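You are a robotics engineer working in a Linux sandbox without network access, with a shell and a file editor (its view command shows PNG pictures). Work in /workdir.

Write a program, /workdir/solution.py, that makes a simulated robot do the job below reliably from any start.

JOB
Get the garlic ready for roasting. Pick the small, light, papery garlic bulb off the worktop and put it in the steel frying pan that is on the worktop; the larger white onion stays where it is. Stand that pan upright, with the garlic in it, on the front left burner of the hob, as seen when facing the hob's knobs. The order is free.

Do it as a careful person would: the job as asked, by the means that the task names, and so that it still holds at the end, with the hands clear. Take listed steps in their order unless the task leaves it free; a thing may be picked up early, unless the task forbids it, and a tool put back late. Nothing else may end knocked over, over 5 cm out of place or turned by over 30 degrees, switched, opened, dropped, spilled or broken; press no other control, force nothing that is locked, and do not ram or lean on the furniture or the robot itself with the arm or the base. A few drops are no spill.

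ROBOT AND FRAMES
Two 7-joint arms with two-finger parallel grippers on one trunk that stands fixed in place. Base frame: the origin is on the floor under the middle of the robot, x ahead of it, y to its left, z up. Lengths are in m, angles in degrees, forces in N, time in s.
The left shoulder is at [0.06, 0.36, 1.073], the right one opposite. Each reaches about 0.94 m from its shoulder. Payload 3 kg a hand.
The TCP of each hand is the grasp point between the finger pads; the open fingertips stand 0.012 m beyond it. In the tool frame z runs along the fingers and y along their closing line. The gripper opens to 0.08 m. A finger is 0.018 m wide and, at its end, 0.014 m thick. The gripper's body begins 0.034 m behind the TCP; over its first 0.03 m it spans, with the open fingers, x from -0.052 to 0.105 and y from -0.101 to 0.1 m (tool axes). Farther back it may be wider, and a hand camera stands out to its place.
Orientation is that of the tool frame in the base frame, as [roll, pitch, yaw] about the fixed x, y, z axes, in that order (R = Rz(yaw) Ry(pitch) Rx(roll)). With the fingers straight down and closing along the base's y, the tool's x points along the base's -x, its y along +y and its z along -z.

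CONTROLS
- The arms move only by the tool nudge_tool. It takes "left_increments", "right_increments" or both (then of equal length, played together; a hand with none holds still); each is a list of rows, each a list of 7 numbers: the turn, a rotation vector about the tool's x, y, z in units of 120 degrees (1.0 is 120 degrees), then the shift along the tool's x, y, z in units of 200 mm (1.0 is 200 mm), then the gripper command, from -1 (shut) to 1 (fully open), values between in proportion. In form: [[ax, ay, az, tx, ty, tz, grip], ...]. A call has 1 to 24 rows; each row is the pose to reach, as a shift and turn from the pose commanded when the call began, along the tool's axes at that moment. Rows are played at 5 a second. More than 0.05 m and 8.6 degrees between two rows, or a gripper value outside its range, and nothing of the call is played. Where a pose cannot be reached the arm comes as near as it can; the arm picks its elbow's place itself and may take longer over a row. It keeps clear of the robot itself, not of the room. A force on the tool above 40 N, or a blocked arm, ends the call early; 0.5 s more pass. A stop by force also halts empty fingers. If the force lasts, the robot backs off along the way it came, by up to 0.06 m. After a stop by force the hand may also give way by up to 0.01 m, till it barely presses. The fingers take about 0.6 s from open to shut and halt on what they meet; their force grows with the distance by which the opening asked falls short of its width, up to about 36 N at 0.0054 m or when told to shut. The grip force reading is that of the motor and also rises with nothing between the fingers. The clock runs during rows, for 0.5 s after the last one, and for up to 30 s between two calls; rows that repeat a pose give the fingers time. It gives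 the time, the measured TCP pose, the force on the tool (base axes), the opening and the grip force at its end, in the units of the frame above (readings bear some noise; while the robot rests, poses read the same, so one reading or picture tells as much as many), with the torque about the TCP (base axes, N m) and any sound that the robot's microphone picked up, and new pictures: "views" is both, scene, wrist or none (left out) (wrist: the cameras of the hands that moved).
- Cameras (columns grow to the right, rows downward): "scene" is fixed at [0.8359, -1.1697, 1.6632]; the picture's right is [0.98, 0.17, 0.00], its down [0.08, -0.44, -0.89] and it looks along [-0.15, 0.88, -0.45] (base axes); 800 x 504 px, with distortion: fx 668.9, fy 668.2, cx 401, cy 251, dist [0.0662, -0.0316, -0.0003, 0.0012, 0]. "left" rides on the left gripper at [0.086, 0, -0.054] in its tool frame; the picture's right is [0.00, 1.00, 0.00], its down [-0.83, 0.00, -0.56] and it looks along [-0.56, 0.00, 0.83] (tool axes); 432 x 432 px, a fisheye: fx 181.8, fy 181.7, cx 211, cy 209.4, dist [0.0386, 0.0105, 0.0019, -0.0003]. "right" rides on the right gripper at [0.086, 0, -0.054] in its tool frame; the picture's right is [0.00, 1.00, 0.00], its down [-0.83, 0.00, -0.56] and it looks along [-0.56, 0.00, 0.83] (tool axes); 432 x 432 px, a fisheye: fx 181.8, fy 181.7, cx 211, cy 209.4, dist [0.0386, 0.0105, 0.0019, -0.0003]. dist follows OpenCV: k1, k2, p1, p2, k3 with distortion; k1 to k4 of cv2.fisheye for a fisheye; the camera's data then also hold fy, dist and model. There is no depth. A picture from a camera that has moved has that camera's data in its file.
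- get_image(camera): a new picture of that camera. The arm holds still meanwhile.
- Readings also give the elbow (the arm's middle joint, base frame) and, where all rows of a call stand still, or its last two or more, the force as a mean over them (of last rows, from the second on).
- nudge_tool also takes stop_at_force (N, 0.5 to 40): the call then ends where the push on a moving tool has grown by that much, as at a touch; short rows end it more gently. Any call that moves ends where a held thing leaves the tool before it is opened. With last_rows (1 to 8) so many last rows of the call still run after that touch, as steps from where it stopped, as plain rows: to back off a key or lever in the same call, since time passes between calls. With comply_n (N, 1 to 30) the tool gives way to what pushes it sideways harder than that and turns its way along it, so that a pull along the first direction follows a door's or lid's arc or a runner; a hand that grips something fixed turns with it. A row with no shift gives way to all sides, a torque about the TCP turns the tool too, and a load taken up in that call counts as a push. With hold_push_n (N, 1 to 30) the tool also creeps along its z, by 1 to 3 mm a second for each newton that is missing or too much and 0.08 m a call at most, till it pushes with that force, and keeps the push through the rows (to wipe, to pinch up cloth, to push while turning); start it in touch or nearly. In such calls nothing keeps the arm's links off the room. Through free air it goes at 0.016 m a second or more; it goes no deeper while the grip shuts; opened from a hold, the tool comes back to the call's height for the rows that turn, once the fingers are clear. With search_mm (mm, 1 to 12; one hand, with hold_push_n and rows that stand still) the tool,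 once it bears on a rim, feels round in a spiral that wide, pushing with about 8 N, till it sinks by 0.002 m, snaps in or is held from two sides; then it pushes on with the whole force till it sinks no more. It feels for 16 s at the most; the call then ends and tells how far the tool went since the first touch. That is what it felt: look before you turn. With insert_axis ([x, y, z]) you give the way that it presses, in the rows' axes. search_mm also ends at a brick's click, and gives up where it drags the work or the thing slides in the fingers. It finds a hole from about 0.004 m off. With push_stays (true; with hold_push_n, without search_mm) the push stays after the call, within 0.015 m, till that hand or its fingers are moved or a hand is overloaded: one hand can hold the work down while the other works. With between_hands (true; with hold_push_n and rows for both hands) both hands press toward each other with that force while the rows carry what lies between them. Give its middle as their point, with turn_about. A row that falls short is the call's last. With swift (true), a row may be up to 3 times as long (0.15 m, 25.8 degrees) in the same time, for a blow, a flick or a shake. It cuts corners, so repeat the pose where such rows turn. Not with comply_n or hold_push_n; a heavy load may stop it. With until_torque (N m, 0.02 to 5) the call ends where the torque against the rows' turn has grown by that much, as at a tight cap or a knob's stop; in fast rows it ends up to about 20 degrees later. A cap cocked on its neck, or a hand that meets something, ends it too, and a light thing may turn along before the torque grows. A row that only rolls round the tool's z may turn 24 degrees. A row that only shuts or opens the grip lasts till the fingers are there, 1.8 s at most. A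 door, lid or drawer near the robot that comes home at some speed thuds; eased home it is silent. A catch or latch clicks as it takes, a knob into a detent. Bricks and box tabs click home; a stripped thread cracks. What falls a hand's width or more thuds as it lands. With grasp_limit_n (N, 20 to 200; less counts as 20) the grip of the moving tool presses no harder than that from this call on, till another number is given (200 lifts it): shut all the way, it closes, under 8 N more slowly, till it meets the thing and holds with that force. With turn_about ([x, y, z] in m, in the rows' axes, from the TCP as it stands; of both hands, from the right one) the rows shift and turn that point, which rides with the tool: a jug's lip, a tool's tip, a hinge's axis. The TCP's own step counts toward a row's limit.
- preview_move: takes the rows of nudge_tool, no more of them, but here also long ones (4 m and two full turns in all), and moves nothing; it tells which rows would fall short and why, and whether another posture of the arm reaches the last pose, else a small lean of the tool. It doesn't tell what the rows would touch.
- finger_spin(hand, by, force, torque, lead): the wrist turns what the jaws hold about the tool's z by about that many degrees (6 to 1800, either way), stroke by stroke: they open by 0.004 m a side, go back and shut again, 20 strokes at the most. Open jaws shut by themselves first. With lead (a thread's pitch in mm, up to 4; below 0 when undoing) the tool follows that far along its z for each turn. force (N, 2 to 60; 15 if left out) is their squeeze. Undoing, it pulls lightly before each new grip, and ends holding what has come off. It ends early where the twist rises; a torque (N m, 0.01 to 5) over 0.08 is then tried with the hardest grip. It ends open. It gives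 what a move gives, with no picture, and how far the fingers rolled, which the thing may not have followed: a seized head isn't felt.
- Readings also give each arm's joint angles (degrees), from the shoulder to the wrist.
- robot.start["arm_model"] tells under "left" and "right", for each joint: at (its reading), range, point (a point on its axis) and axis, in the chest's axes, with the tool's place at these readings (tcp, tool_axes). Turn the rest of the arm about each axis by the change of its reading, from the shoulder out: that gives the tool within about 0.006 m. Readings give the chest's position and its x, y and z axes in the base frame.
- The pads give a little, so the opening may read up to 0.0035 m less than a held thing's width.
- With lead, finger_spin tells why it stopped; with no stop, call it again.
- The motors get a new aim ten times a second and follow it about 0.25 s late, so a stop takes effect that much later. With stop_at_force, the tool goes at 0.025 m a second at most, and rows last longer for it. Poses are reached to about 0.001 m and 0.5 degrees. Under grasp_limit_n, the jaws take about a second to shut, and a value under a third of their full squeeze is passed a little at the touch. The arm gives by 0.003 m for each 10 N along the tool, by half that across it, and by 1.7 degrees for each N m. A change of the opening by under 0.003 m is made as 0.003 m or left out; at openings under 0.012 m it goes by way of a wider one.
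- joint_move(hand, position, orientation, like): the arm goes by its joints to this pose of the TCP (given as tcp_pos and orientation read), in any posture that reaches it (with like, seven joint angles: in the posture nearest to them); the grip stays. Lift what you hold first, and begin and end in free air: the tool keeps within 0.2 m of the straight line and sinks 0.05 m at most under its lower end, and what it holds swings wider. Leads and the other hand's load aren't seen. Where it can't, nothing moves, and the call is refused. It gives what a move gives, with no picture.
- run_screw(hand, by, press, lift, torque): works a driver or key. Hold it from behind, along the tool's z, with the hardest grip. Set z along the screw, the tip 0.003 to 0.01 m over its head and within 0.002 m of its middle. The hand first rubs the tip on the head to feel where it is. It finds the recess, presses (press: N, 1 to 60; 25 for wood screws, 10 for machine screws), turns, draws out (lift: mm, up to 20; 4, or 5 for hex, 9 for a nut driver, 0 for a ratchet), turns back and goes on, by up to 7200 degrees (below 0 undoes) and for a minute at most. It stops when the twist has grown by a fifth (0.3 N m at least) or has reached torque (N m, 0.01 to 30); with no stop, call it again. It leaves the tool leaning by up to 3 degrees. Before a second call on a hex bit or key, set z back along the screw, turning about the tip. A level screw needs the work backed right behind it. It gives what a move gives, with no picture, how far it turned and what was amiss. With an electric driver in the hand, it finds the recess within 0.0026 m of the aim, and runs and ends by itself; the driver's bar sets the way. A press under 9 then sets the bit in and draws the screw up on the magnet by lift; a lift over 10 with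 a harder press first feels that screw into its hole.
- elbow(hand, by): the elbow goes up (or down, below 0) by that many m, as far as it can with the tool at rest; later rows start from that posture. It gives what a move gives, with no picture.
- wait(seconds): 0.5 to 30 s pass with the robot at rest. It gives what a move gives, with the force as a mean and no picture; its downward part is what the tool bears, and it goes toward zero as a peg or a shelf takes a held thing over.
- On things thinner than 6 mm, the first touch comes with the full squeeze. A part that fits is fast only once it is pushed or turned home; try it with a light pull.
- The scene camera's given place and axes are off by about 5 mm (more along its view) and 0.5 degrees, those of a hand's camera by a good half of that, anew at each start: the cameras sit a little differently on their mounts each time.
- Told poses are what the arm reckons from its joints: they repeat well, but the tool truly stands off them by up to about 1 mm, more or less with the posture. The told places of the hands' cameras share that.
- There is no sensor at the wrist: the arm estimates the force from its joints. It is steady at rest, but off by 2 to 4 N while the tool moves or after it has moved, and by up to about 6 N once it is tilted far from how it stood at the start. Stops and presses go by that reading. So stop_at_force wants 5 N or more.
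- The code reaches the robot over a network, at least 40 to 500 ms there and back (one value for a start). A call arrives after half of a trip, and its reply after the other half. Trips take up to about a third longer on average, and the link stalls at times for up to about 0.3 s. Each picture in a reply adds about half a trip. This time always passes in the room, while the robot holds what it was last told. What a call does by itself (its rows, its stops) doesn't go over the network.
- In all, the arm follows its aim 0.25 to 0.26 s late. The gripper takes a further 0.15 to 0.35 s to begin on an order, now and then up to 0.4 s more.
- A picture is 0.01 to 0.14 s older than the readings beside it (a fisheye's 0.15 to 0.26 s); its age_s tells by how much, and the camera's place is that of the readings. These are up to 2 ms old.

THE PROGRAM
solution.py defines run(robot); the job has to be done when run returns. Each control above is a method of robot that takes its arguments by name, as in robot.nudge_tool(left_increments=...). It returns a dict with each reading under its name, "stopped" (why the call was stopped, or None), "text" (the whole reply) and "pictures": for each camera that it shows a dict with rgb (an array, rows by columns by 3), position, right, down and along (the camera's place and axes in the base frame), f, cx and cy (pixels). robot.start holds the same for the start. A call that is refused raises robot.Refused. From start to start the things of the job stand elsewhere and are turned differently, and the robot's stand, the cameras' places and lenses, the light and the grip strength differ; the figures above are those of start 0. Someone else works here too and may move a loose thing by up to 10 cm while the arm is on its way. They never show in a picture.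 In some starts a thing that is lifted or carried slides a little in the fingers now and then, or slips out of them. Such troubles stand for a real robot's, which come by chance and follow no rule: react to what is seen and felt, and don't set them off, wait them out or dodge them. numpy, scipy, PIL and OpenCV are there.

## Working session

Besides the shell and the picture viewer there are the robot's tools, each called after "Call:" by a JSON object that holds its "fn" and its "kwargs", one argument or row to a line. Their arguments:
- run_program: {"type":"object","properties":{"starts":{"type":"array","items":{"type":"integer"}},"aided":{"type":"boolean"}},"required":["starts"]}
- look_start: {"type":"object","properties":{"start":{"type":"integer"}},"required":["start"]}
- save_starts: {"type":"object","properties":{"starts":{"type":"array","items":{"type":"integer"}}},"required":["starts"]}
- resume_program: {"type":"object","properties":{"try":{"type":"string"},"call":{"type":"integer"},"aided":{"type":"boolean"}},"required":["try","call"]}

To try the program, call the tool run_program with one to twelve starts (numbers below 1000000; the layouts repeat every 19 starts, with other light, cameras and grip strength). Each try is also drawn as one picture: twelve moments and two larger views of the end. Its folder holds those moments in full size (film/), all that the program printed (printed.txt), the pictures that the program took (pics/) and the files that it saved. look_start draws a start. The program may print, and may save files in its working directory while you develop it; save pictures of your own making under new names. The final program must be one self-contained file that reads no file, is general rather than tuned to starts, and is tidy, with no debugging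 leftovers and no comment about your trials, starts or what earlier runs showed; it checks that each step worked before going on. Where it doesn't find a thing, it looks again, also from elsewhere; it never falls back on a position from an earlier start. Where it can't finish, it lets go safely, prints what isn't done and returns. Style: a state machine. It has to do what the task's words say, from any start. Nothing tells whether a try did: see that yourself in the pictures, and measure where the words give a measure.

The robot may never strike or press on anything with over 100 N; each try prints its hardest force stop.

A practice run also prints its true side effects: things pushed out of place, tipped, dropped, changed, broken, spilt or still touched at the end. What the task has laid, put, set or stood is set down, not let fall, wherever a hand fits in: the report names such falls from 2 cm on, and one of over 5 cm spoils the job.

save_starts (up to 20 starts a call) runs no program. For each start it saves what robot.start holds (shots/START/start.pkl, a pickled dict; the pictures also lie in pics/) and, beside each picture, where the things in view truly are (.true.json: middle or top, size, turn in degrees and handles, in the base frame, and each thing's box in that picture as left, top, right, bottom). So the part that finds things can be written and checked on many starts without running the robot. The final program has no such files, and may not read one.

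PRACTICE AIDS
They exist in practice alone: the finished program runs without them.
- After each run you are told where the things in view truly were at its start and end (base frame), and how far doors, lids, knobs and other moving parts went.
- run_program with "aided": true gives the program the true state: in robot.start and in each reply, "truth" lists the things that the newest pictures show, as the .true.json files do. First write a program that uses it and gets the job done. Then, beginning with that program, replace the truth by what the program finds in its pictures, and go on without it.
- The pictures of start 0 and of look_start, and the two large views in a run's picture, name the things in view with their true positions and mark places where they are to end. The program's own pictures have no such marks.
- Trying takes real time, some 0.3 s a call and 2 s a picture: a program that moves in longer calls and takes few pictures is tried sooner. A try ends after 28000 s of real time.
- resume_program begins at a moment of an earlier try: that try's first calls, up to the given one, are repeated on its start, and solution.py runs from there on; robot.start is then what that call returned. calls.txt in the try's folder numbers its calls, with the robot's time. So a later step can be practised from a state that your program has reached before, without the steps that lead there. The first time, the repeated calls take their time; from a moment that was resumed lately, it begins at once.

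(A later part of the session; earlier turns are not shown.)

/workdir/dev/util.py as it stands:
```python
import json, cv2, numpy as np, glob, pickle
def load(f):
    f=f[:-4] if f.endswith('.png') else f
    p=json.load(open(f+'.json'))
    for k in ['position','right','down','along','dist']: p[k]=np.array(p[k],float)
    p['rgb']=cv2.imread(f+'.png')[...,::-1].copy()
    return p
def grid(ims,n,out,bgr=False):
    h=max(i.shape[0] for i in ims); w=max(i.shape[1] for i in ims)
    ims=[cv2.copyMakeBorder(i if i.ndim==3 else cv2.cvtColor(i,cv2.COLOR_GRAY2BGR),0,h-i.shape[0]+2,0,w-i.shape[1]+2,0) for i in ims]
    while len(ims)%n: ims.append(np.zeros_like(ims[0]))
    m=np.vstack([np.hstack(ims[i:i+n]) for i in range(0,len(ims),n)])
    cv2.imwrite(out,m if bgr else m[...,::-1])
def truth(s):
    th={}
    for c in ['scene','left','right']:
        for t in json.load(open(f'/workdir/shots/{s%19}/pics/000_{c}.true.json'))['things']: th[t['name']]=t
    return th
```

```bash
cd /workdir/dev
cat > p1_head.py <<'E'
"""Put the garlic in the frying pan and stand the pan on the front left burner.

A state machine (class Job) looks with the wrist cameras, picks the next step from what it
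sees, does that step and looks again. Lengths are in m and angles in degrees. Poses are 4 x 4
matrices in the base frame.

The pan is too heavy for the finger pads to keep it level by friction. It is therefore taken
by the root of its handle, with the camera over the bowl and the gripper's body just above the
handle, so that the handle braces itself against the body when the pan is lifted.
"""
from dataclasses import dataclass
from enum import Enum, auto

import cv2
import numpy as np
from scipy import ndimage
from scipy.optimize import least_squares
from scipy.spatial.transform import Rotation

# The kitchen: heights above the floor.
WORKTOP = 0.94
HOB_PLATE = WORKTOP + 0.01
KNOB_TOP = WORKTOP + 0.028
GRATE_TOP = WORKTOP + 0.05
SEARCH_AREA = (0.45, 1.20, -0.85, 0.80)  # x from, x to, y from, y to

# The hob. Its frame lies under the front left burner; x points to the back, y to the left.
KNOBS = np.array([[-0.145, -0.05 - 0.085 * i, KNOB_TOP] for i in range(5)])
KNOB_RADIUS = 0.02
BURNER_RADIUS = 0.05
BURNER_RING = HOB_PLATE + 0.004
PLATE_OUTLINE = (-0.195, 0.31, -0.57, 0.125)
GRATE_OUTLINE = (-0.105, 0.29, -0.55, 0.11)

# The pan. Its frame lies in the middle of its underside; x points to the handle, z up.
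RIM_RADIUS, RIM_HEIGHT = 0.099, 0.042
BASE_RADIUS, FLOOR_HEIGHT = 0.062, 0.007
HANDLE_LINE = np.array([[0.095, 0.037], [0.12, 0.053], [0.14, 0.067], [0.16, 0.079],
                        [0.18, 0.090], [0.20, 0.097], [0.22, 0.101], [0.25, 0.104]])
HANDLE_RADIUS = 0.0075

# The vegetables: radius, and height of the middle above what they lie on.
GARLIC_RADIUS, GARLIC_MIDDLE = 0.0225, 0.019
ONION_RADIUS, ONION_MIDDLE = 0.034, 0.030

X, Y, Z = np.eye(3)


# ---------------------------------------------------------------------------- geometry

def unit(v):
    return v / np.linalg.norm(v, axis=-1, keepdims=True)


def heading(degrees):
    """Level unit vectors at these angles from the x axis."""
    a = np.radians(degrees)
    return np.stack([np.cos(a), np.sin(a), np.zeros_like(a)], -1)


def bearing(v):
    return np.degrees(np.arctan2(v[..., 1], v[..., 0]))


def wrap(degrees):
    return (degrees + 180) % 360 - 180


def turn(axis, degrees):
    return Rotation.from_rotvec(np.multiply.outer(degrees, axis), degrees=True).as_matrix()


def pose(position=(0, 0, 0), rotation=np.eye(3)):
    position = np.asarray(position, float)
    out = np.zeros(np.broadcast_shapes(position.shape[:-1], rotation.shape[:-2]) + (4, 4))
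    out[..., :3, :3], out[..., :3, 3], out[..., 3, 3] = rotation, position, 1
    return out


def origin(frame):
    return frame[..., :3, 3]


def axis_of(frame, index):
    return frame[..., :3, index]


def transform(frame, points):
    """Points (n x 3) given in one frame or a stack of frames, in the base frame."""
    return points @ np.swapaxes(frame[..., :3, :3], -1, -2) + frame[..., None, :3, 3]


def shifted(frame, by):
    return pose(origin(frame) + by, frame[..., :3, :3])


def tilt_of(frame):
    return np.degrees(np.arccos(np.clip(frame[..., 2, 2], -1, 1)))


def level_distance(a, b):
    return np.linalg.norm((np.asarray(a) - b)[..., :2], axis=-1)


def plane_grid(area, step, height):
    x, y = np.meshgrid(np.arange(area[0], area[1], step), np.arange(area[2], area[3], step),
                       indexing="ij")
    return np.stack([x, y, np.full_like(x, height)], -1)


def ring(radius, height, count):
    return radius * heading(np.arange(count) * 360 / count) + height * Z


def handle_points(radii):
    """The handle's middle line in the pan's frame, at these distances from the pan's axis."""
    radii = np.asarray(radii, float)
    return np.stack([radii, 0 * radii, np.interp(radii, *HANDLE_LINE.T)], -1)


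def within(frame, outline, points):
    """Which points lie over a rectangle that is given in a level frame."""
    local = (points - origin(frame)) @ frame[:3, :3]
    return ((local[..., 0] > outline[0]) & (local[..., 0] < outline[1])
            & (local[..., 1] > outline[2]) & (local[..., 1] < outline[3]))

E
cat > p2_view.py <<'E'

# ------------------------------------------------------------------------------ vision

class View:
    """A fisheye picture from a hand. What the gripper hides, or the lens misses, is NaN."""

    def __init__(self, picture, tool, opening):
        self.eye = np.asarray(picture["position"], float)
        self.axes = np.array([picture["right"], picture["down"], picture["along"]], float)
        self.focal = np.array([picture["f"], picture.get("fy", picture["f"])], float)
        self.centre = np.array([picture["cx"], picture["cy"]], float)
        self.dist = np.asarray(picture["dist"], float)

        rgb = cv2.GaussianBlur(np.asarray(picture["rgb"], np.float32), (0, 0), 0.8)
        lit, body, fingers = self._masks(rgb, tool, opening)
        white = np.median(rgb[lit & body], axis=0)  # the gripper's body is white
        red, green, blue = np.moveaxis(np.log(rgb / white + 0.03), -1, 0)
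        hidden = np.where(lit & ~body & ~fingers, 0, np.nan).astype(np.float32)
        self.light = (red + green + blue) / 3 + hidden
        self.yellow = (red + green) / 2 - blue + hidden
        self.pink = (red + blue) / 2 - green + hidden

    def _masks(self, rgb, tool, opening):
        rows, columns = np.indices(rgb.shape[:2])
        pixels = np.stack([columns, rows], -1)
        lens = ndimage.binary_fill_holes(rgb.max(axis=2) > 12)
        reach = np.percentile(np.linalg.norm(pixels[lens] - self.centre, axis=1), 99)
        lit = np.linalg.norm(pixels - self.centre, axis=2) < reach - 6
        rays = self.rays(pixels) @ tool[:3, :3]
        body = rays[..., 2] < -0.31 * rays[..., 0]
        fingers = np.zeros(rgb.shape[:2], np.uint8)
        for side in (-1, 1):
            for sections in (((0.013, 0.0, 0.016), (-0.008, 0.0, 0.018)),
                             ((-0.008, 0.0, 0.018), (-0.038, 0.004, 0.03))):
                corners = np.array([[x, side * (opening / 2 + y), z] for z, *ys in sections
                                    for y in ys for x in (-0.011, 0.011)])
                outline = cv2.convexHull(self.project(transform(tool, corners)).astype(np.int32))
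                cv2.fillConvexPoly(fingers, outline, 1)
        return lit, body, cv2.dilate(fingers, np.ones((11, 11))) > 0

    def _distort(self, angle):
        return angle * (1 + angle ** 2 * np.polyval(self.dist[::-1], angle ** 2))

    def project(self, points):
        local = (points - self.eye) @ self.axes.T
        off = np.linalg.norm(local[..., :2], axis=-1, keepdims=True) + 1e-9
        radius = self._distort(np.minimum(np.arctan2(off, local[..., 2:]), 1.6))
        return local[..., :2] / off * radius * self.focal + self.centre

    def rays(self, pixels):
        flat = (pixels - self.centre) / self.focal
        radius = np.linalg.norm(flat, axis=-1, keepdims=True) + 1e-9
        angles = np.linspace(0, 1.6, 400)
        angle = np.interp(radius, self._distort(angles), angles)
        return np.concatenate([flat / radius * np.sin(angle), np.cos(angle)], -1) @ self.axes

    def sample(self, layer, points):
        pixels = self.project(points)
        return ndimage.map_coordinates(layer, [pixels[..., 1], pixels[..., 0]], order=1,
                                       cval=np.nan)

E
cat > data.py <<'E'
import sys; sys.path.insert(0,'/workdir/dev')
from util import *
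import os, re
from scipy.spatial.transform import Rotation
def P4(p,o):
    T=np.eye(4); T[:3,:3]=Rotation.from_euler('xyz',o,degrees=True).as_matrix(); T[:3,3]=p; return T
def pan_truth(t):
    a=np.radians(t['yaw']); u=np.array([np.cos(a),np.sin(a),0]); c=np.array(t['centre'])-0.075*u; c[2]=t['foot_top_z'][0]; return c,t['yaw']
def gather():
    out=[]
    for d in sorted(glob.glob('/workdir/runs/006_start*')):
        s=int(d.split('start')[-1]); log=json.load(open(glob.glob(d+'/**/log.json',recursive=True)[0]))
        pics=[load(f) for f in sorted(glob.glob(d+'/pics/*.png')) if 'scene' not in f]
        for e in log:
            pic=min(pics,key=lambda p:np.linalg.norm(p['position']-e['position']))
            out.append(dict(start=s,tag=e['tag'],hand=e['hand'],pic=pic,tool=P4(e['tcp'],e['ori']),width=e['width'],truth=truth(s)))
    return out
def starts(rng=range(19)):
    out=[]
    for s in rng:
        d=pickle.load(open(f'/workdir/shots/{s}/start.pkl','rb'))
        for h in('left','right'):
            out.append(dict(start=s,tag='start',hand=h,pic=d['pictures'][h],tool=P4(d[h+'_tcp_pos'],d[h+'_orientation']),width=d[h+'_width'],truth=truth(s)))
    return out
def lib(*parts):
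    import types
    m=types.ModuleType('sol'); sys.modules['sol']=m
    fs=[glob.glob(f'/workdir/dev/p{p}_*.py')[0] for p in parts] if parts else sorted(glob.glob('/workdir/dev/p[0-9]_*.py'))
    for f in fs: exec(compile(open(f).read(),f,'exec'),m.__dict__)
    return m
def norm(a,lo,hi): return np.nan_to_num(np.clip((a-lo)/(hi-lo),0,1)*255).astype(np.uint8)
E
python3 - <<'E'
from data import *
S=lib(1,2); D=gather()
print(json.load(open(glob.glob('/workdir/runs/006_start19/**/log.json',recursive=True)[0]))[0]['keys'])
ims=[]
for e in [D[i] for i in (0,16,27,38)]:
    v=S.View(e['pic'],e['tool'],e['width'])
    im=e['pic']['rgb'].copy(); im[np.isnan(v.light),2]=255
    ims+=[im,norm(v.light,-2,0),norm(v.yellow,-.2,.5),norm(v.pink,-.2,.2)]
grid([i[:350] for i in ims],4,'/tmp/w.jpg')
E
```

```text
['stopped', 'text', 'taken', 'truth', 'pictures']
```

View /tmp/w.jpg

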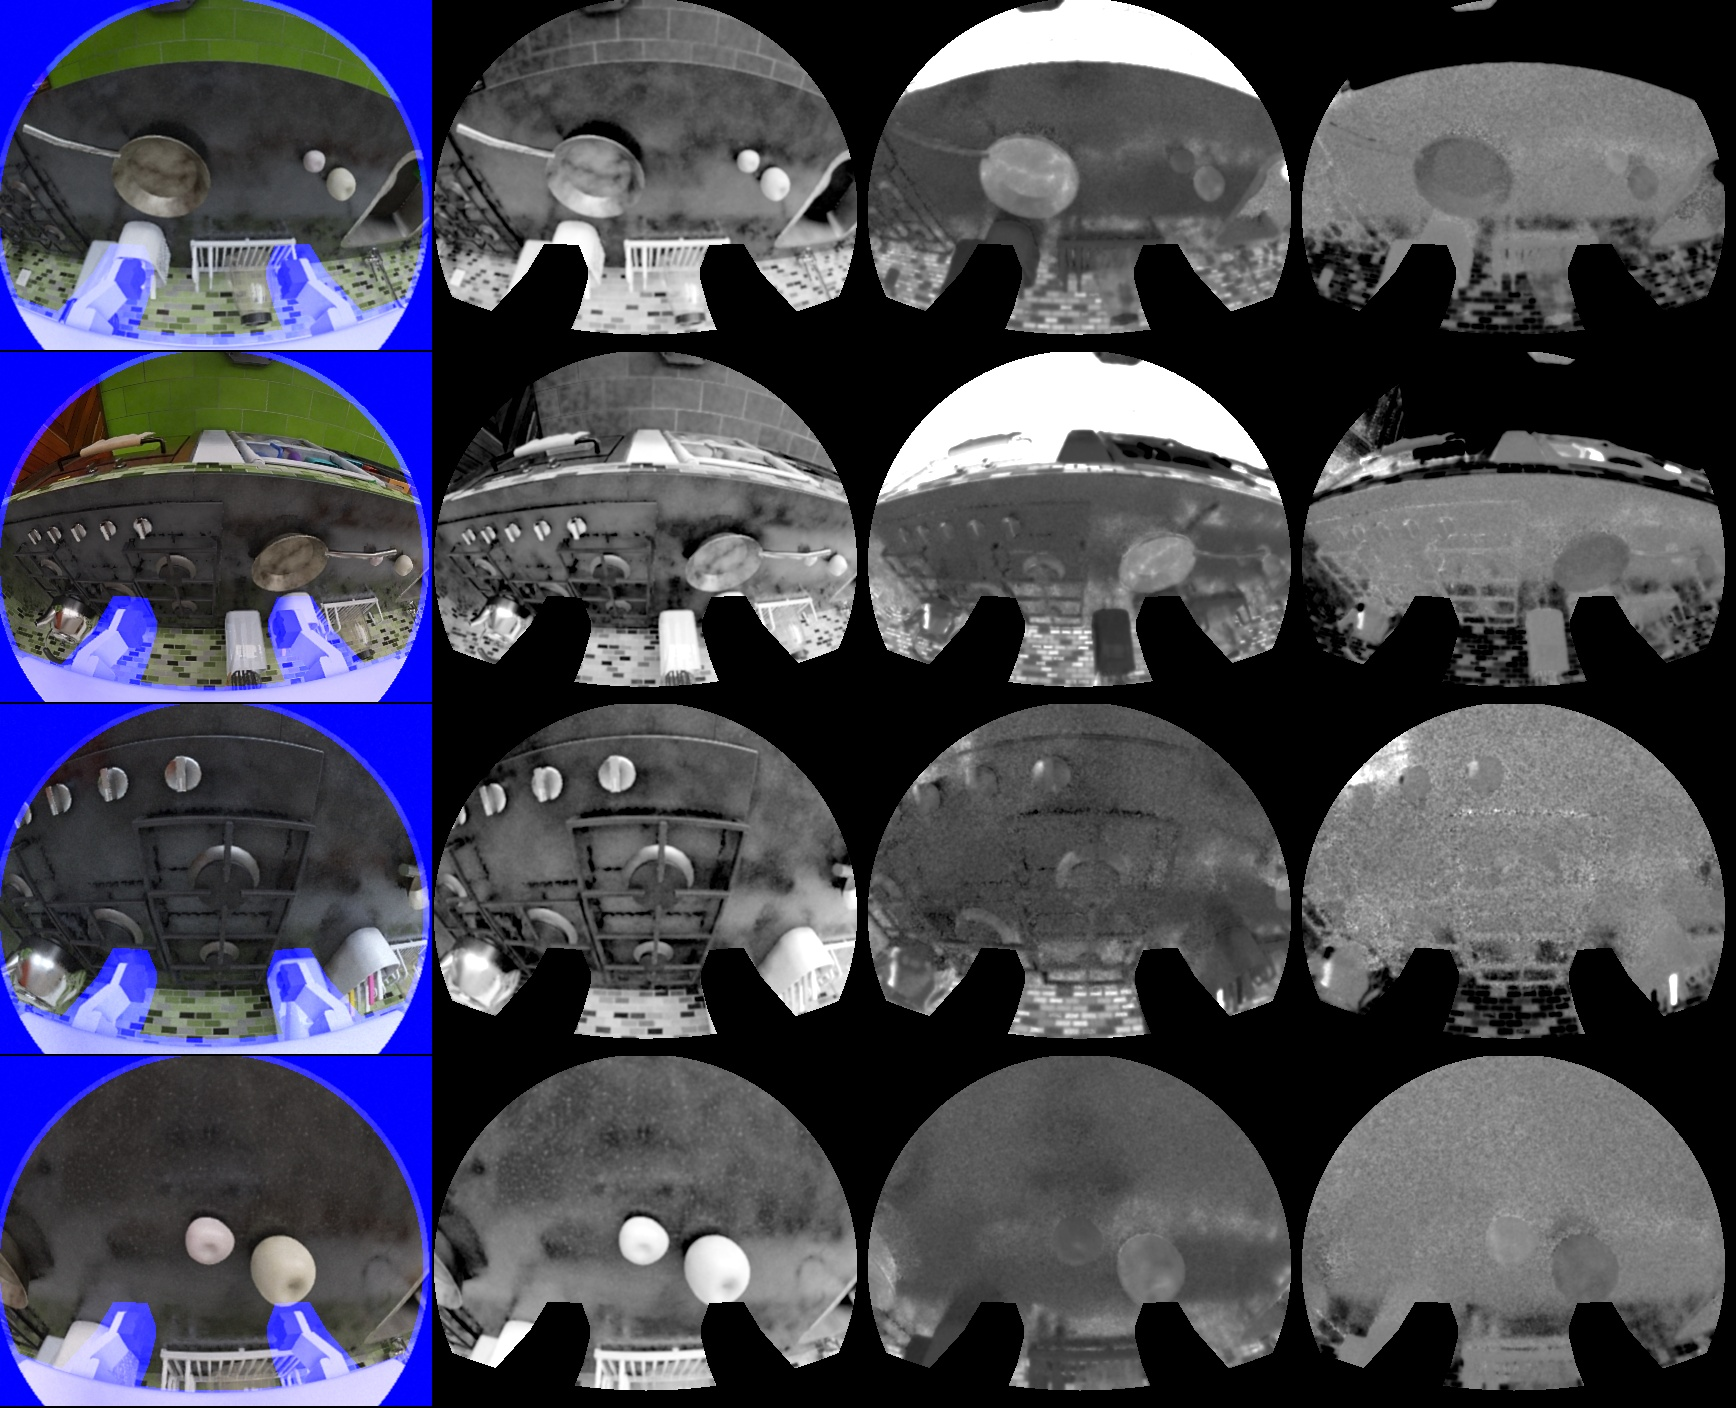

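```bash
cd /workdir/dev; python3 - <<'E'
from data import *
S=lib(1,2); D=gather()
ims=[]
es=[e for e in D if e['tag']=='hob'][:4]+[e for e in D if e['tag']=='survey' and e['hand']=='right'][:4]
for e in es:
    v=S.View(e['pic'],e['tool'],e['width']); b=e['truth']['front left burner']['top']
    G=S.plane_grid((b[0]-.22,b[0]+.12,b[1]-.17,b[1]+.17),0.001,0.954)
    im=cv2.cvtColor(norm(v.sample(v.light,G),-2,-0.3),cv2.COLOR_GRAY2RGB)
    for a in np.radians(np.arange(0,360,10)): im[int(220+50*np.cos(a)),int(170+50*np.sin(a))]=(255,0,0)
    cv2.drawMarker(im,(170,220),(255,0,0),0,10)
    im[220-195,::5]=(0,255,0); im[::5,170+125]=(0,255,0)
    ims.append(im)
grid(ims,4,'/tmp/w.png')
E
```

```text
(no output)
```

View /tmp/w.png

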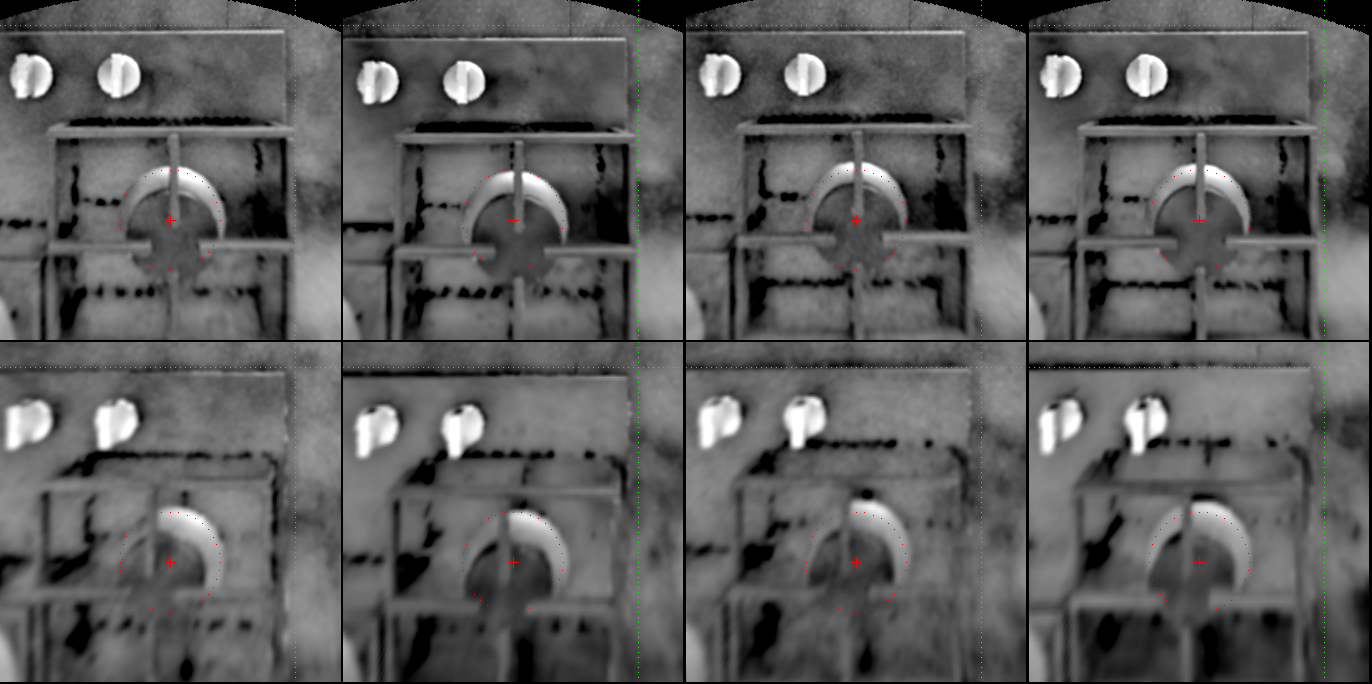

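```bash
cd /workdir/dev; python3 - <<'E'
import re
s=open('p1_head.py').read()
s=s.replace('''KNOBS = np.array([[-0.145, -0.05 - 0.085 * i, KNOB_TOP] for i in range(5)])
KNOB_RADIUS = 0.02
BURNER_RADIUS = 0.05
BURNER_RING = HOB_PLATE + 0.004
PLATE_OUTLINE = (-0.195, 0.31, -0.57, 0.125)
''','''KNOB_PITCH, KNOB_RADIUS = 0.085, 0.021
KNOBS = np.array([[-0.145, -0.05 - KNOB_PITCH * i, 0] for i in range(5)])
BURNER_RADIUS = 0.053
PLATE_OUTLINE = (-0.19, 0.31, -0.56, 0.115)
''').replace("KNOB_TOP = WORKTOP + 0.028","KNOB_TOP = WORKTOP + 0.035")
open('p1_head.py','w').write(s)
s=open('p2_view.py').read()
s=s.replace('''        self.pink = (red + blue) / 2 - green + hidden
''','''        self.pink = (red + blue) / 2 - green + hidden
        # The pan is a warmer grey than the worktop, but far less coloured than floor or wood.
        self.brown = np.clip(self.yellow - 4 * np.maximum(abs(self.pink + 0.03) - 0.09, 0), 0, 0.25)
        self.steel = self.brown + 0.2 * np.minimum(self.light, -0.6)
''')
open('p2_view.py','w').write(s)
E
cat > p3_find.py <<'E'

def seen_mean(values, axis=0):
    """Mean of the values that were seen; 0 where none was."""
    return np.nansum(values, axis) / np.maximum(np.isfinite(values).sum(axis), 1)


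def circle_votes(top, step, inner, outer, full):
    """For each cell of a top view: how much of a circle round it falls off outward (-1 to 1)."""
    pad = int(outer / step) + 2
    padded = np.pad(top, pad, constant_values=np.nan)

    def moved(offset):
        i, j = pad + np.round(offset[:2] / step).astype(int)
        return padded[i:i + top.shape[0], j:j + top.shape[1]]

    spokes = ring(1, 0, 32)
    return sum(np.nan_to_num(np.clip((moved(inner * s) - moved(outer * s)) / full, -1, 1))
               for s in spokes) / len(spokes)


def peaks(score, spacing, least, most):
    """Indices of the highest local maxima."""
    found = np.argwhere((score >= least) & (score == ndimage.maximum_filter(score, spacing)))
    return [tuple(i) for i in found[np.argsort(-score[tuple(found.T)])[:most]]]


def outward_edges(view, layer, points, outward, window, least_fall):
    """Rays to where a layer falls most steeply near each point, and how many points were seen."""
    offsets = np.linspace(-window, window, 31)
    probes = points[:, None] + offsets[:, None] * outward[:, None]
    values = view.sample(layer, probes)
    seen = np.isfinite(values).all(axis=1)
    values, probes = values[seen], probes[seen]
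    fall = ndimage.gaussian_filter1d(-values, 1.0, axis=1, order=1, mode="nearest")
    best = np.argmax(fall * (1 - 0.4 * (offsets / window) ** 2), axis=1)
    rows = np.arange(len(best))
    drop = values[rows, np.maximum(best - 7, 0)] - values[rows, np.minimum(best + 7, 30)]
    return unit(probes[rows, best] - view.eye)[drop > least_fall], int(seen.sum())


def find_hob(views):
    """The hob's frame, from its row of knobs and the ring of the front left burner."""
    step = 0.004
    grid = plane_grid(SEARCH_AREA, step, HOB_PLATE + 0.008)
    knobs = np.max([circle_votes(v.sample(v.light, grid), step, KNOB_RADIUS - 0.009,
                                 KNOB_RADIUS + 0.009, 0.4) for v in views], axis=0)
    knobs = ndimage.gaussian_filter(knobs, 1)
    beyond_the_row = KNOBS[[0, -1]] + KNOB_PITCH * np.array([Y, -Y])

    def row_score(yaw):
        def at(places):
            return [ndimage.shift(knobs, -p[:2] / step, order=1) for p in places @ turn(Z, yaw).T]
        return np.mean(at(KNOBS), axis=0) - 0.5 * np.maximum(np.max(at(beyond_the_row), axis=0), 0)

    yaws = np.arange(-12, 12.1, 1.5)
    scores = np.array([row_score(yaw) for yaw in yaws])
    for k, i, j in peaks(scores, (99, 9, 9), 0.35, 3):
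        burner = find_burner(views, grid[i, j])
        if burner is not None:
            return pose([*burner[:2], 0], turn(Z, yaws[k]))
    return None


def find_burner(views, guess):
    """The middle of the burner near a guess. Its cap hides the far half of its bright ring."""
    view = min(views, key=lambda v: np.linalg.norm(v.eye - guess))
    spokes = heading(bearing(view.eye - guess) + np.linspace(-95, 95, 40))
    middles = plane_grid((-0.02, 0.0201) * 2, 0.002, HOB_PLATE + 0.002).reshape(-1, 3)
    middles[:, :2] += guess[:2]
    inner, outer = (view.sample(view.light, middles[:, None] + (BURNER_RADIUS + d) * spokes)
                    for d in (-0.004, 0.004))
    score = np.nan_to_num(np.clip((inner - outer) / 0.3, -1, 1)).mean(axis=1)
    return middles[score.argmax()] if score.max() > 0.35 else None


def fit_rim(views, place, priors, windows):
    """Fit the rim to its edges. place(values) gives the pan's pose; the values start at 0 and
    are expected within their priors. Returns the pose and the share of the rim that fits."""
    spokes = ring(1, 0, 90)
    values, priors = np.zeros(len(priors)), np.asarray(priors, float)

    def misfit(trial):
        pan = place(trial * priors)
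        up, middle = axis_of(pan, 2), origin(pan) + RIM_HEIGHT * axis_of(pan, 2)
        hits = eyes + rays * (((middle - eyes) @ up) / (rays @ up))[:, None]
        return np.linalg.norm(hits - middle, axis=1) - RIM_RADIUS

    def residuals(trial):
        off = misfit(trial) / tolerance
        return np.concatenate([0.4 * off / (1 + off ** 2) ** 0.375, trial])

    for window in windows:
        pan, tolerance = place(values * priors), window / 4
        rim = transform(pan, RIM_RADIUS * spokes + RIM_HEIGHT * Z)
        edges = [outward_edges(v, v.steel, rim, spokes @ pan[:3, :3].T, window, 0.05)
                 for v in views]
        rays = np.concatenate([found for found, _ in edges])
        eyes = np.concatenate([np.tile(v.eye, (len(e[0]), 1)) for v, e in zip(views, edges)])
        if len(rays) < 15:
            return pan, 0.0
        values = least_squares(residuals, values).x
    seen = max(sum(count for _, count in edges), 25)
    return place(values * priors), np.sum(abs(misfit(values)) < 0.6 * windows[-1]) / seen


def slide_rim(views, pan, windows):
    """Fit the rim by moving the pan on the level only."""
    return fit_rim(views, lambda v: shifted(pan, [*v, 0]), [0.05, 0.05], windows)


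def free_rim(views, pan, windows):
    """Fit the rim by moving and tilting the pan."""
    def place(v):
        return pose(origin(pan) + v[:3], turn(X, v[3]) @ turn(Y, v[4]) @ pan[:3, :3])
    return fit_rim(views, place, [0.05, 0.05, 0.03, 15, 15], windows)


def aim_handle(views, pan, span):
    """Turn the pan about its axis, by up to span, so that its handle lies on the bright streak
    that is seen. Returns the pose and how clear the streak is (0 to 1)."""
    angles = np.arange(-span, span + 0.1, 0.5)
    trials = pan @ pose(rotation=turn(Z, angles))
    line = transform(trials, handle_points(np.linspace(0.108, 0.24, 23)))
    along = unit(np.gradient(line, axis=1))
    scores = []
    for view in views:
        across = unit(np.cross(along, line - view.eye))
        layer = view.light - 0.4 * np.maximum(view.yellow - 0.3, 0)
        left, *middle, right = (view.sample(layer, line + d * across)
                                for d in (-0.011, -0.0035, 0, 0.0035, 0.011))
        streak = np.clip((np.mean(middle, axis=0) - np.maximum(left, right)) / 0.5, -0.2, 1)
        scores.append(np.nansum(streak, axis=1) / np.maximum(np.isfinite(streak).sum(axis=1), 10))
    score = ndimage.gaussian_filter1d(np.mean(scores, axis=0), 2, mode="nearest")
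    return trials[score.argmax()], score.max()


def find_pan(views):
    """The pan's pose: level on the worktop or the grate, or tilted if it lies on something."""
    step, fits = 0.004, []
    for height in (WORKTOP, (WORKTOP + GRATE_TOP) / 2, GRATE_TOP):
        grid = plane_grid(SEARCH_AREA, step, height + RIM_HEIGHT)
        votes = np.mean([circle_votes(v.sample(v.brown, grid), step, RIM_RADIUS - 0.014,
                                      RIM_RADIUS + 0.014, 0.1) for v in views], axis=0)
        for index in peaks(ndimage.gaussian_filter(votes, 1.5), 25, 0.2, 2):
            fits.append(free_rim(views, pose(grid[index] - RIM_HEIGHT * Z),
                                 (0.03, 0.02, 0.012, 0.008)))
    pan, share = max(fits, key=lambda fit: fit[1], default=(None, 0))
    if share < 0.55:
        return None
    for height in (WORKTOP, GRATE_TOP):
        if tilt_of(pan) < 5 and abs(pan[2, 3] - height) < 0.014:
            pan, _ = slide_rim(views, pose([*origin(pan)[:2], height]), (0.014, 0.01))
    pan, clearness = aim_handle(views, pan, 180)
    return pan if clearness > 0.15 else None


def refind_pan(view, pan):
    """The pan's pose from one close view; None unless it is about where it was thought to be."""
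    pan, share = slide_rim([view], pan, (0.02, 0.01, 0.006))
    pan, clearness = aim_handle([view], pan, 10)
    return pan if share > 0.65 and clearness > 0.15 else None


@dataclass
class Ball:
    """A round, light thing in one view."""
    eye: np.ndarray
    ray: np.ndarray
    spread: float  # its radius for each m of distance
    pinkness: float
    quality: float

    def at_height(self, height):
        return self.eye + self.ray * (height - self.eye[2]) / self.ray[2]

    def radius_at(self, point):
        return self.spread * np.linalg.norm(point - self.eye)


def spokes_across(rays, count):
    """Unit vectors all round each ray."""
    first = unit(np.cross(rays, Y + 0.01 * X))
    second = np.cross(rays, first)
    circle = ring(1, 0, count)
    return circle[:, :1] * first[..., None, :] + circle[:, 1:2] * second[..., None, :]


def fit_ball(view, middle, radius):
    """Fit a ball's outline near a guess; None if there is no light, even, round thing."""
    for window in (0.5 * radius, 0.3 * radius):
        distance = np.linalg.norm(middle - view.eye)
        spokes = spokes_across(unit(middle - view.eye), 40)
        edges, _ = outward_edges(view, view.light, middle + radius * spokes, spokes, window, 0.15)
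        if len(edges) < 18:
            return None
        basis = spokes[[0, 10]]

        def misfit(v):
            ray = unit(middle + v[:2] @ basis - view.eye)
            return distance * np.linalg.norm(np.cross(edges, ray), axis=1) - v[2]

        fit = least_squares(misfit, [0, 0, radius], loss="cauchy", f_scale=0.06 * radius,
                            x_scale=0.01)
        middle, radius = middle + fit.x[:2] @ basis, fit.x[2]
    inside = middle + radius * np.concatenate([k * spokes for k in (0.2, 0.45, 0.7)])
    light = view.sample(view.light, inside)
    quality = np.sum(abs(fit.fun) < 0.13 * radius) / len(spokes)
    if quality < 0.45 or np.isfinite(light).mean() < 0.6:
        return None
    dim, usual, bright = np.nanpercentile(light, [10, 50, 90])
    if usual < -0.9 or bright - dim > 0.45:
        return None
    pinkness = np.nanmedian(view.sample(view.pink - 0.3 * view.yellow, inside))
    return Ball(view.eye, unit(middle - view.eye), radius / distance, pinkness, quality)


def find_balls(view):
    """All round, light things of about the garlic's or the onion's size in a view."""
    balls = []
    for radius, height in ((GARLIC_RADIUS, WORKTOP + GARLIC_MIDDLE),
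                           (GARLIC_RADIUS, GRATE_TOP + GARLIC_MIDDLE),
                           (ONION_RADIUS, WORKTOP + ONION_MIDDLE)):
        grid = plane_grid(SEARCH_AREA, 0.005, height)
        light = view.sample(view.light, grid) > -0.9
        middles = grid[light]
        spokes = radius * spokes_across(unit(middles - view.eye), 12)
        inner, outer = (view.sample(view.light, middles[:, None] + k * spokes) for k in (0.65, 1.3))
        score = np.zeros(light.shape)
        score[light] = np.nan_to_num(np.tanh((inner - outer) / 0.4)).mean(axis=1)
        for index in peaks(ndimage.gaussian_filter(score, 0.7), 7, 0.35, 14):
            balls.append(fit_ball(view, grid[index], radius))
    distinct = []
    for ball in sorted(filter(None, balls), key=lambda b: -b.quality):
        if all(np.linalg.norm(ball.ray - other.ray) > other.spread for other in distinct):
            distinct.append(ball)
    return distinct

E
cat > t_vis.py <<'E'
from data import *
import time
S=lib(1,2,3); D=gather()+starts()
from itertools import groupby
V={}
for e in D: e['v']=S.View(e['pic'],e['tool'],e['width'])
for s in sorted({e['start'] for e in D}):
    es=[e for e in D if e['start']==s and e['tag'] in('survey','start')]; vs=[e['v'] for e in es]; T=es[0]['truth']
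    t0=time.time(); hob=S.find_hob(vs); t1=time.time(); pan=S.find_pan(vs); t2=time.time()
    c,yaw=pan_truth(T['steel frying pan'])
    msg=f'{s} hob '+('None' if hob is None else f"{np.round((hob[:2,3]-T['front left burner']['top'][:2])*1e3)} {S.bearing(hob[:3,0]):.1f}")
    msg+=' pan '+('None' if pan is None else f"{np.round((pan[:3,3]-c)*1e3)} tilt {S.tilt_of(pan):.1f} yaw {S.wrap(S.bearing(pan[:3,0])-yaw):.1f} clear {S.aim_handle(vs,pan,5)[1]:.2f} share {S.free_rim(vs,pan,(0.012,0.008))[1]:.2f}")
    for e in D:
        if e['start']==s and e['tag']=='pan' and pan is not None:
            p=S.refind_pan(e['v'],pan); msg+=' re '+('None' if p is None else f"{np.round((p[:2,3]-c[:2])*1e3)} {S.wrap(S.bearing(p[:3,0])-yaw):.1f}")
    print(msg,f'{t1-t0:.1f}s {t2-t1:.1f}s')
E
python3 t_vis.py
```

```text
0 hob [-5.  4.] 0.0 pan [-5. -3.  0.] tilt 0.0 yaw 0.5 clear 0.72 share 0.98 0.2s 0.3s
1 hob [-5.  2.] 0.0 pan [-6. -6.  0.] tilt 0.0 yaw -1.5 clear 0.55 share 0.99 0.2s 0.2s
2 hob [-3.  0.] 0.0 pan [-2.  0.  0.] tilt 0.0 yaw -1.0 clear 0.64 share 0.97 0.2s 0.3s
3 hob [-5.  2.] 1.5 pan [-1. -1.  0.] tilt 0.0 yaw -0.5 clear 0.72 share 0.99 0.2s 0.3s
4 hob [-3. -2.] 0.0 pan [-3. -2.  0.] tilt 0.0 yaw -1.5 clear 0.47 share 0.99 0.2s 0.2s
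5 hob [5. 0.] 0.0 pan [ 0. -0.  0.] tilt 0.0 yaw -0.5 clear 0.38 share 0.90 0.2s 0.3s
6 hob [3. 0.] 0.0 pan [-3.  2.  0.] tilt 0.0 yaw 1.0 clear 0.74 share 0.99 0.2s 0.2s
7 hob [-7.  4.] 0.0 pan [-8. -1.  0.] tilt 0.0 yaw 0.5 clear 0.39 share 0.97 0.2s 0.2s
8 hob [-9. -2.] -1.5 pan [-4. -3.  0.] tilt 0.0 yaw 0.0 clear 0.69 share 0.97 0.2s 0.3s
9 hob [-5. -4.] -1.5 pan [-1.  1.  0.] tilt 0.0 yaw 0.0 clear 0.58 share 1.00 0.2s 0.3s
10 hob [-3.  2.] 0.0 pan [ 0. -1.  0.] tilt 0.0 yaw 0.0 clear 0.66 share 0.98 0.2s 0.3s
11 hob [-5.  2.] 0.0 pan [-5. -2.  0.] tilt 0.0 yaw 0.0 clear 0.39 share 0.93 0.2s 0.3s
12 hob [-9.  4.] 1.5 pan [-4. -1.  0.] tilt 0.0 yaw 0.0 clear 0.28 share 0.98 0.2s 0.3s
13 hob [ 1. -2.] -1.5 pan [-2. -2.  0.] tilt 0.0 yaw 0.5 clear 0.43 share 0.97 0.2s 0.3s
14 hob [-11.  -2.] 0.0 pan [-7. -3.  0.] tilt 0.0 yaw 1.0 clear 0.64 share 0.99 0.2s 0.3s
15 hob [-5.  4.] -1.5 pan [-6.  4.  0.] tilt 0.0 yaw 0.0 clear 0.63 share 0.98 0.2s 0.3s
16 hob [-5.  6.] 0.0 pan [-4. -0.  0.] tilt 0.0 yaw 0.0 clear 0.56 share 0.99 0.2s 0.3s
17 hob [-5. -4.] -1.5 pan [-5. -0.  0.] tilt 0.0 yaw 1.0 clear 0.79 share 0.99 0.2s 0.3s
18 hob [-1.  0.] 0.0 pan [-2. -3.  0.] tilt 0.0 yaw -0.5 clear 0.64 share 0.97 0.2s 0.3s
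19 hob [3. 2.] 1.5 pan [-2.  2.  0.] tilt 0.0 yaw 0.0 clear 0.73 share 0.93 re [-1.  2.] 0.0 0.2s 0.3s
20 hob [5. 4.] -3.0 pan [ 1. -3.  0.] tilt 0.0 yaw -1.0 clear 0.37 share 0.82 re [-0. -2.] -1.0 0.2s 0.3s
21 hob [-7.  2.] -3.0 pan [1. 3. 0.] tilt 0.0 yaw -1.0 clear 0.39 share 0.91 re [5. 1.] -0.5 0.2s 0.2s
23 hob [-5.  0.] 1.5 pan [-2. -2.  0.] tilt 0.0 yaw -1.0 clear 0.45 share 0.98 re [-1. -0.] -1.0 0.2s 0.3s
24 hob [-9.  0.] -1.5 pan [-3. -7.  0.] tilt 0.0 yaw -1.5 clear 0.44 share 0.76 re [-1. -4.] -0.5 0.2s 0.4s
25 hob [-5.  0.] 1.5 pan [-2.  0.  0.] tilt 0.0 yaw -0.5 clear 0.67 share 0.94 re None 0.2s 0.3s
26 hob [-7. -2.] 1.5 pan [-5.  1.  0.] tilt 0.0 yaw 0.5 clear 0.76 share 0.97 re [-4.  5.] 0.5 0.2s 0.3s
28 hob [-1.  0.] -3.0 pan [ 0. -2.  0.] tilt 0.0 yaw -1.0 clear 0.78 share 0.98 re [-3. -1.] -0.5 0.2s 0.3s
31 hob [ 3. -2.] -3.0 pan [ 4. -1.  0.] tilt 0.0 yaw 0.0 clear 0.81 share 0.97 re [5. 1.] 0.0 0.2s 0.3s
32 hob [-5.  4.] 1.5 pan [-3.  1.  0.] tilt 0.0 yaw 0.0 clear 0.68 share 0.97 re [-3.  0.] 0.5 0.2s 0.3s
```

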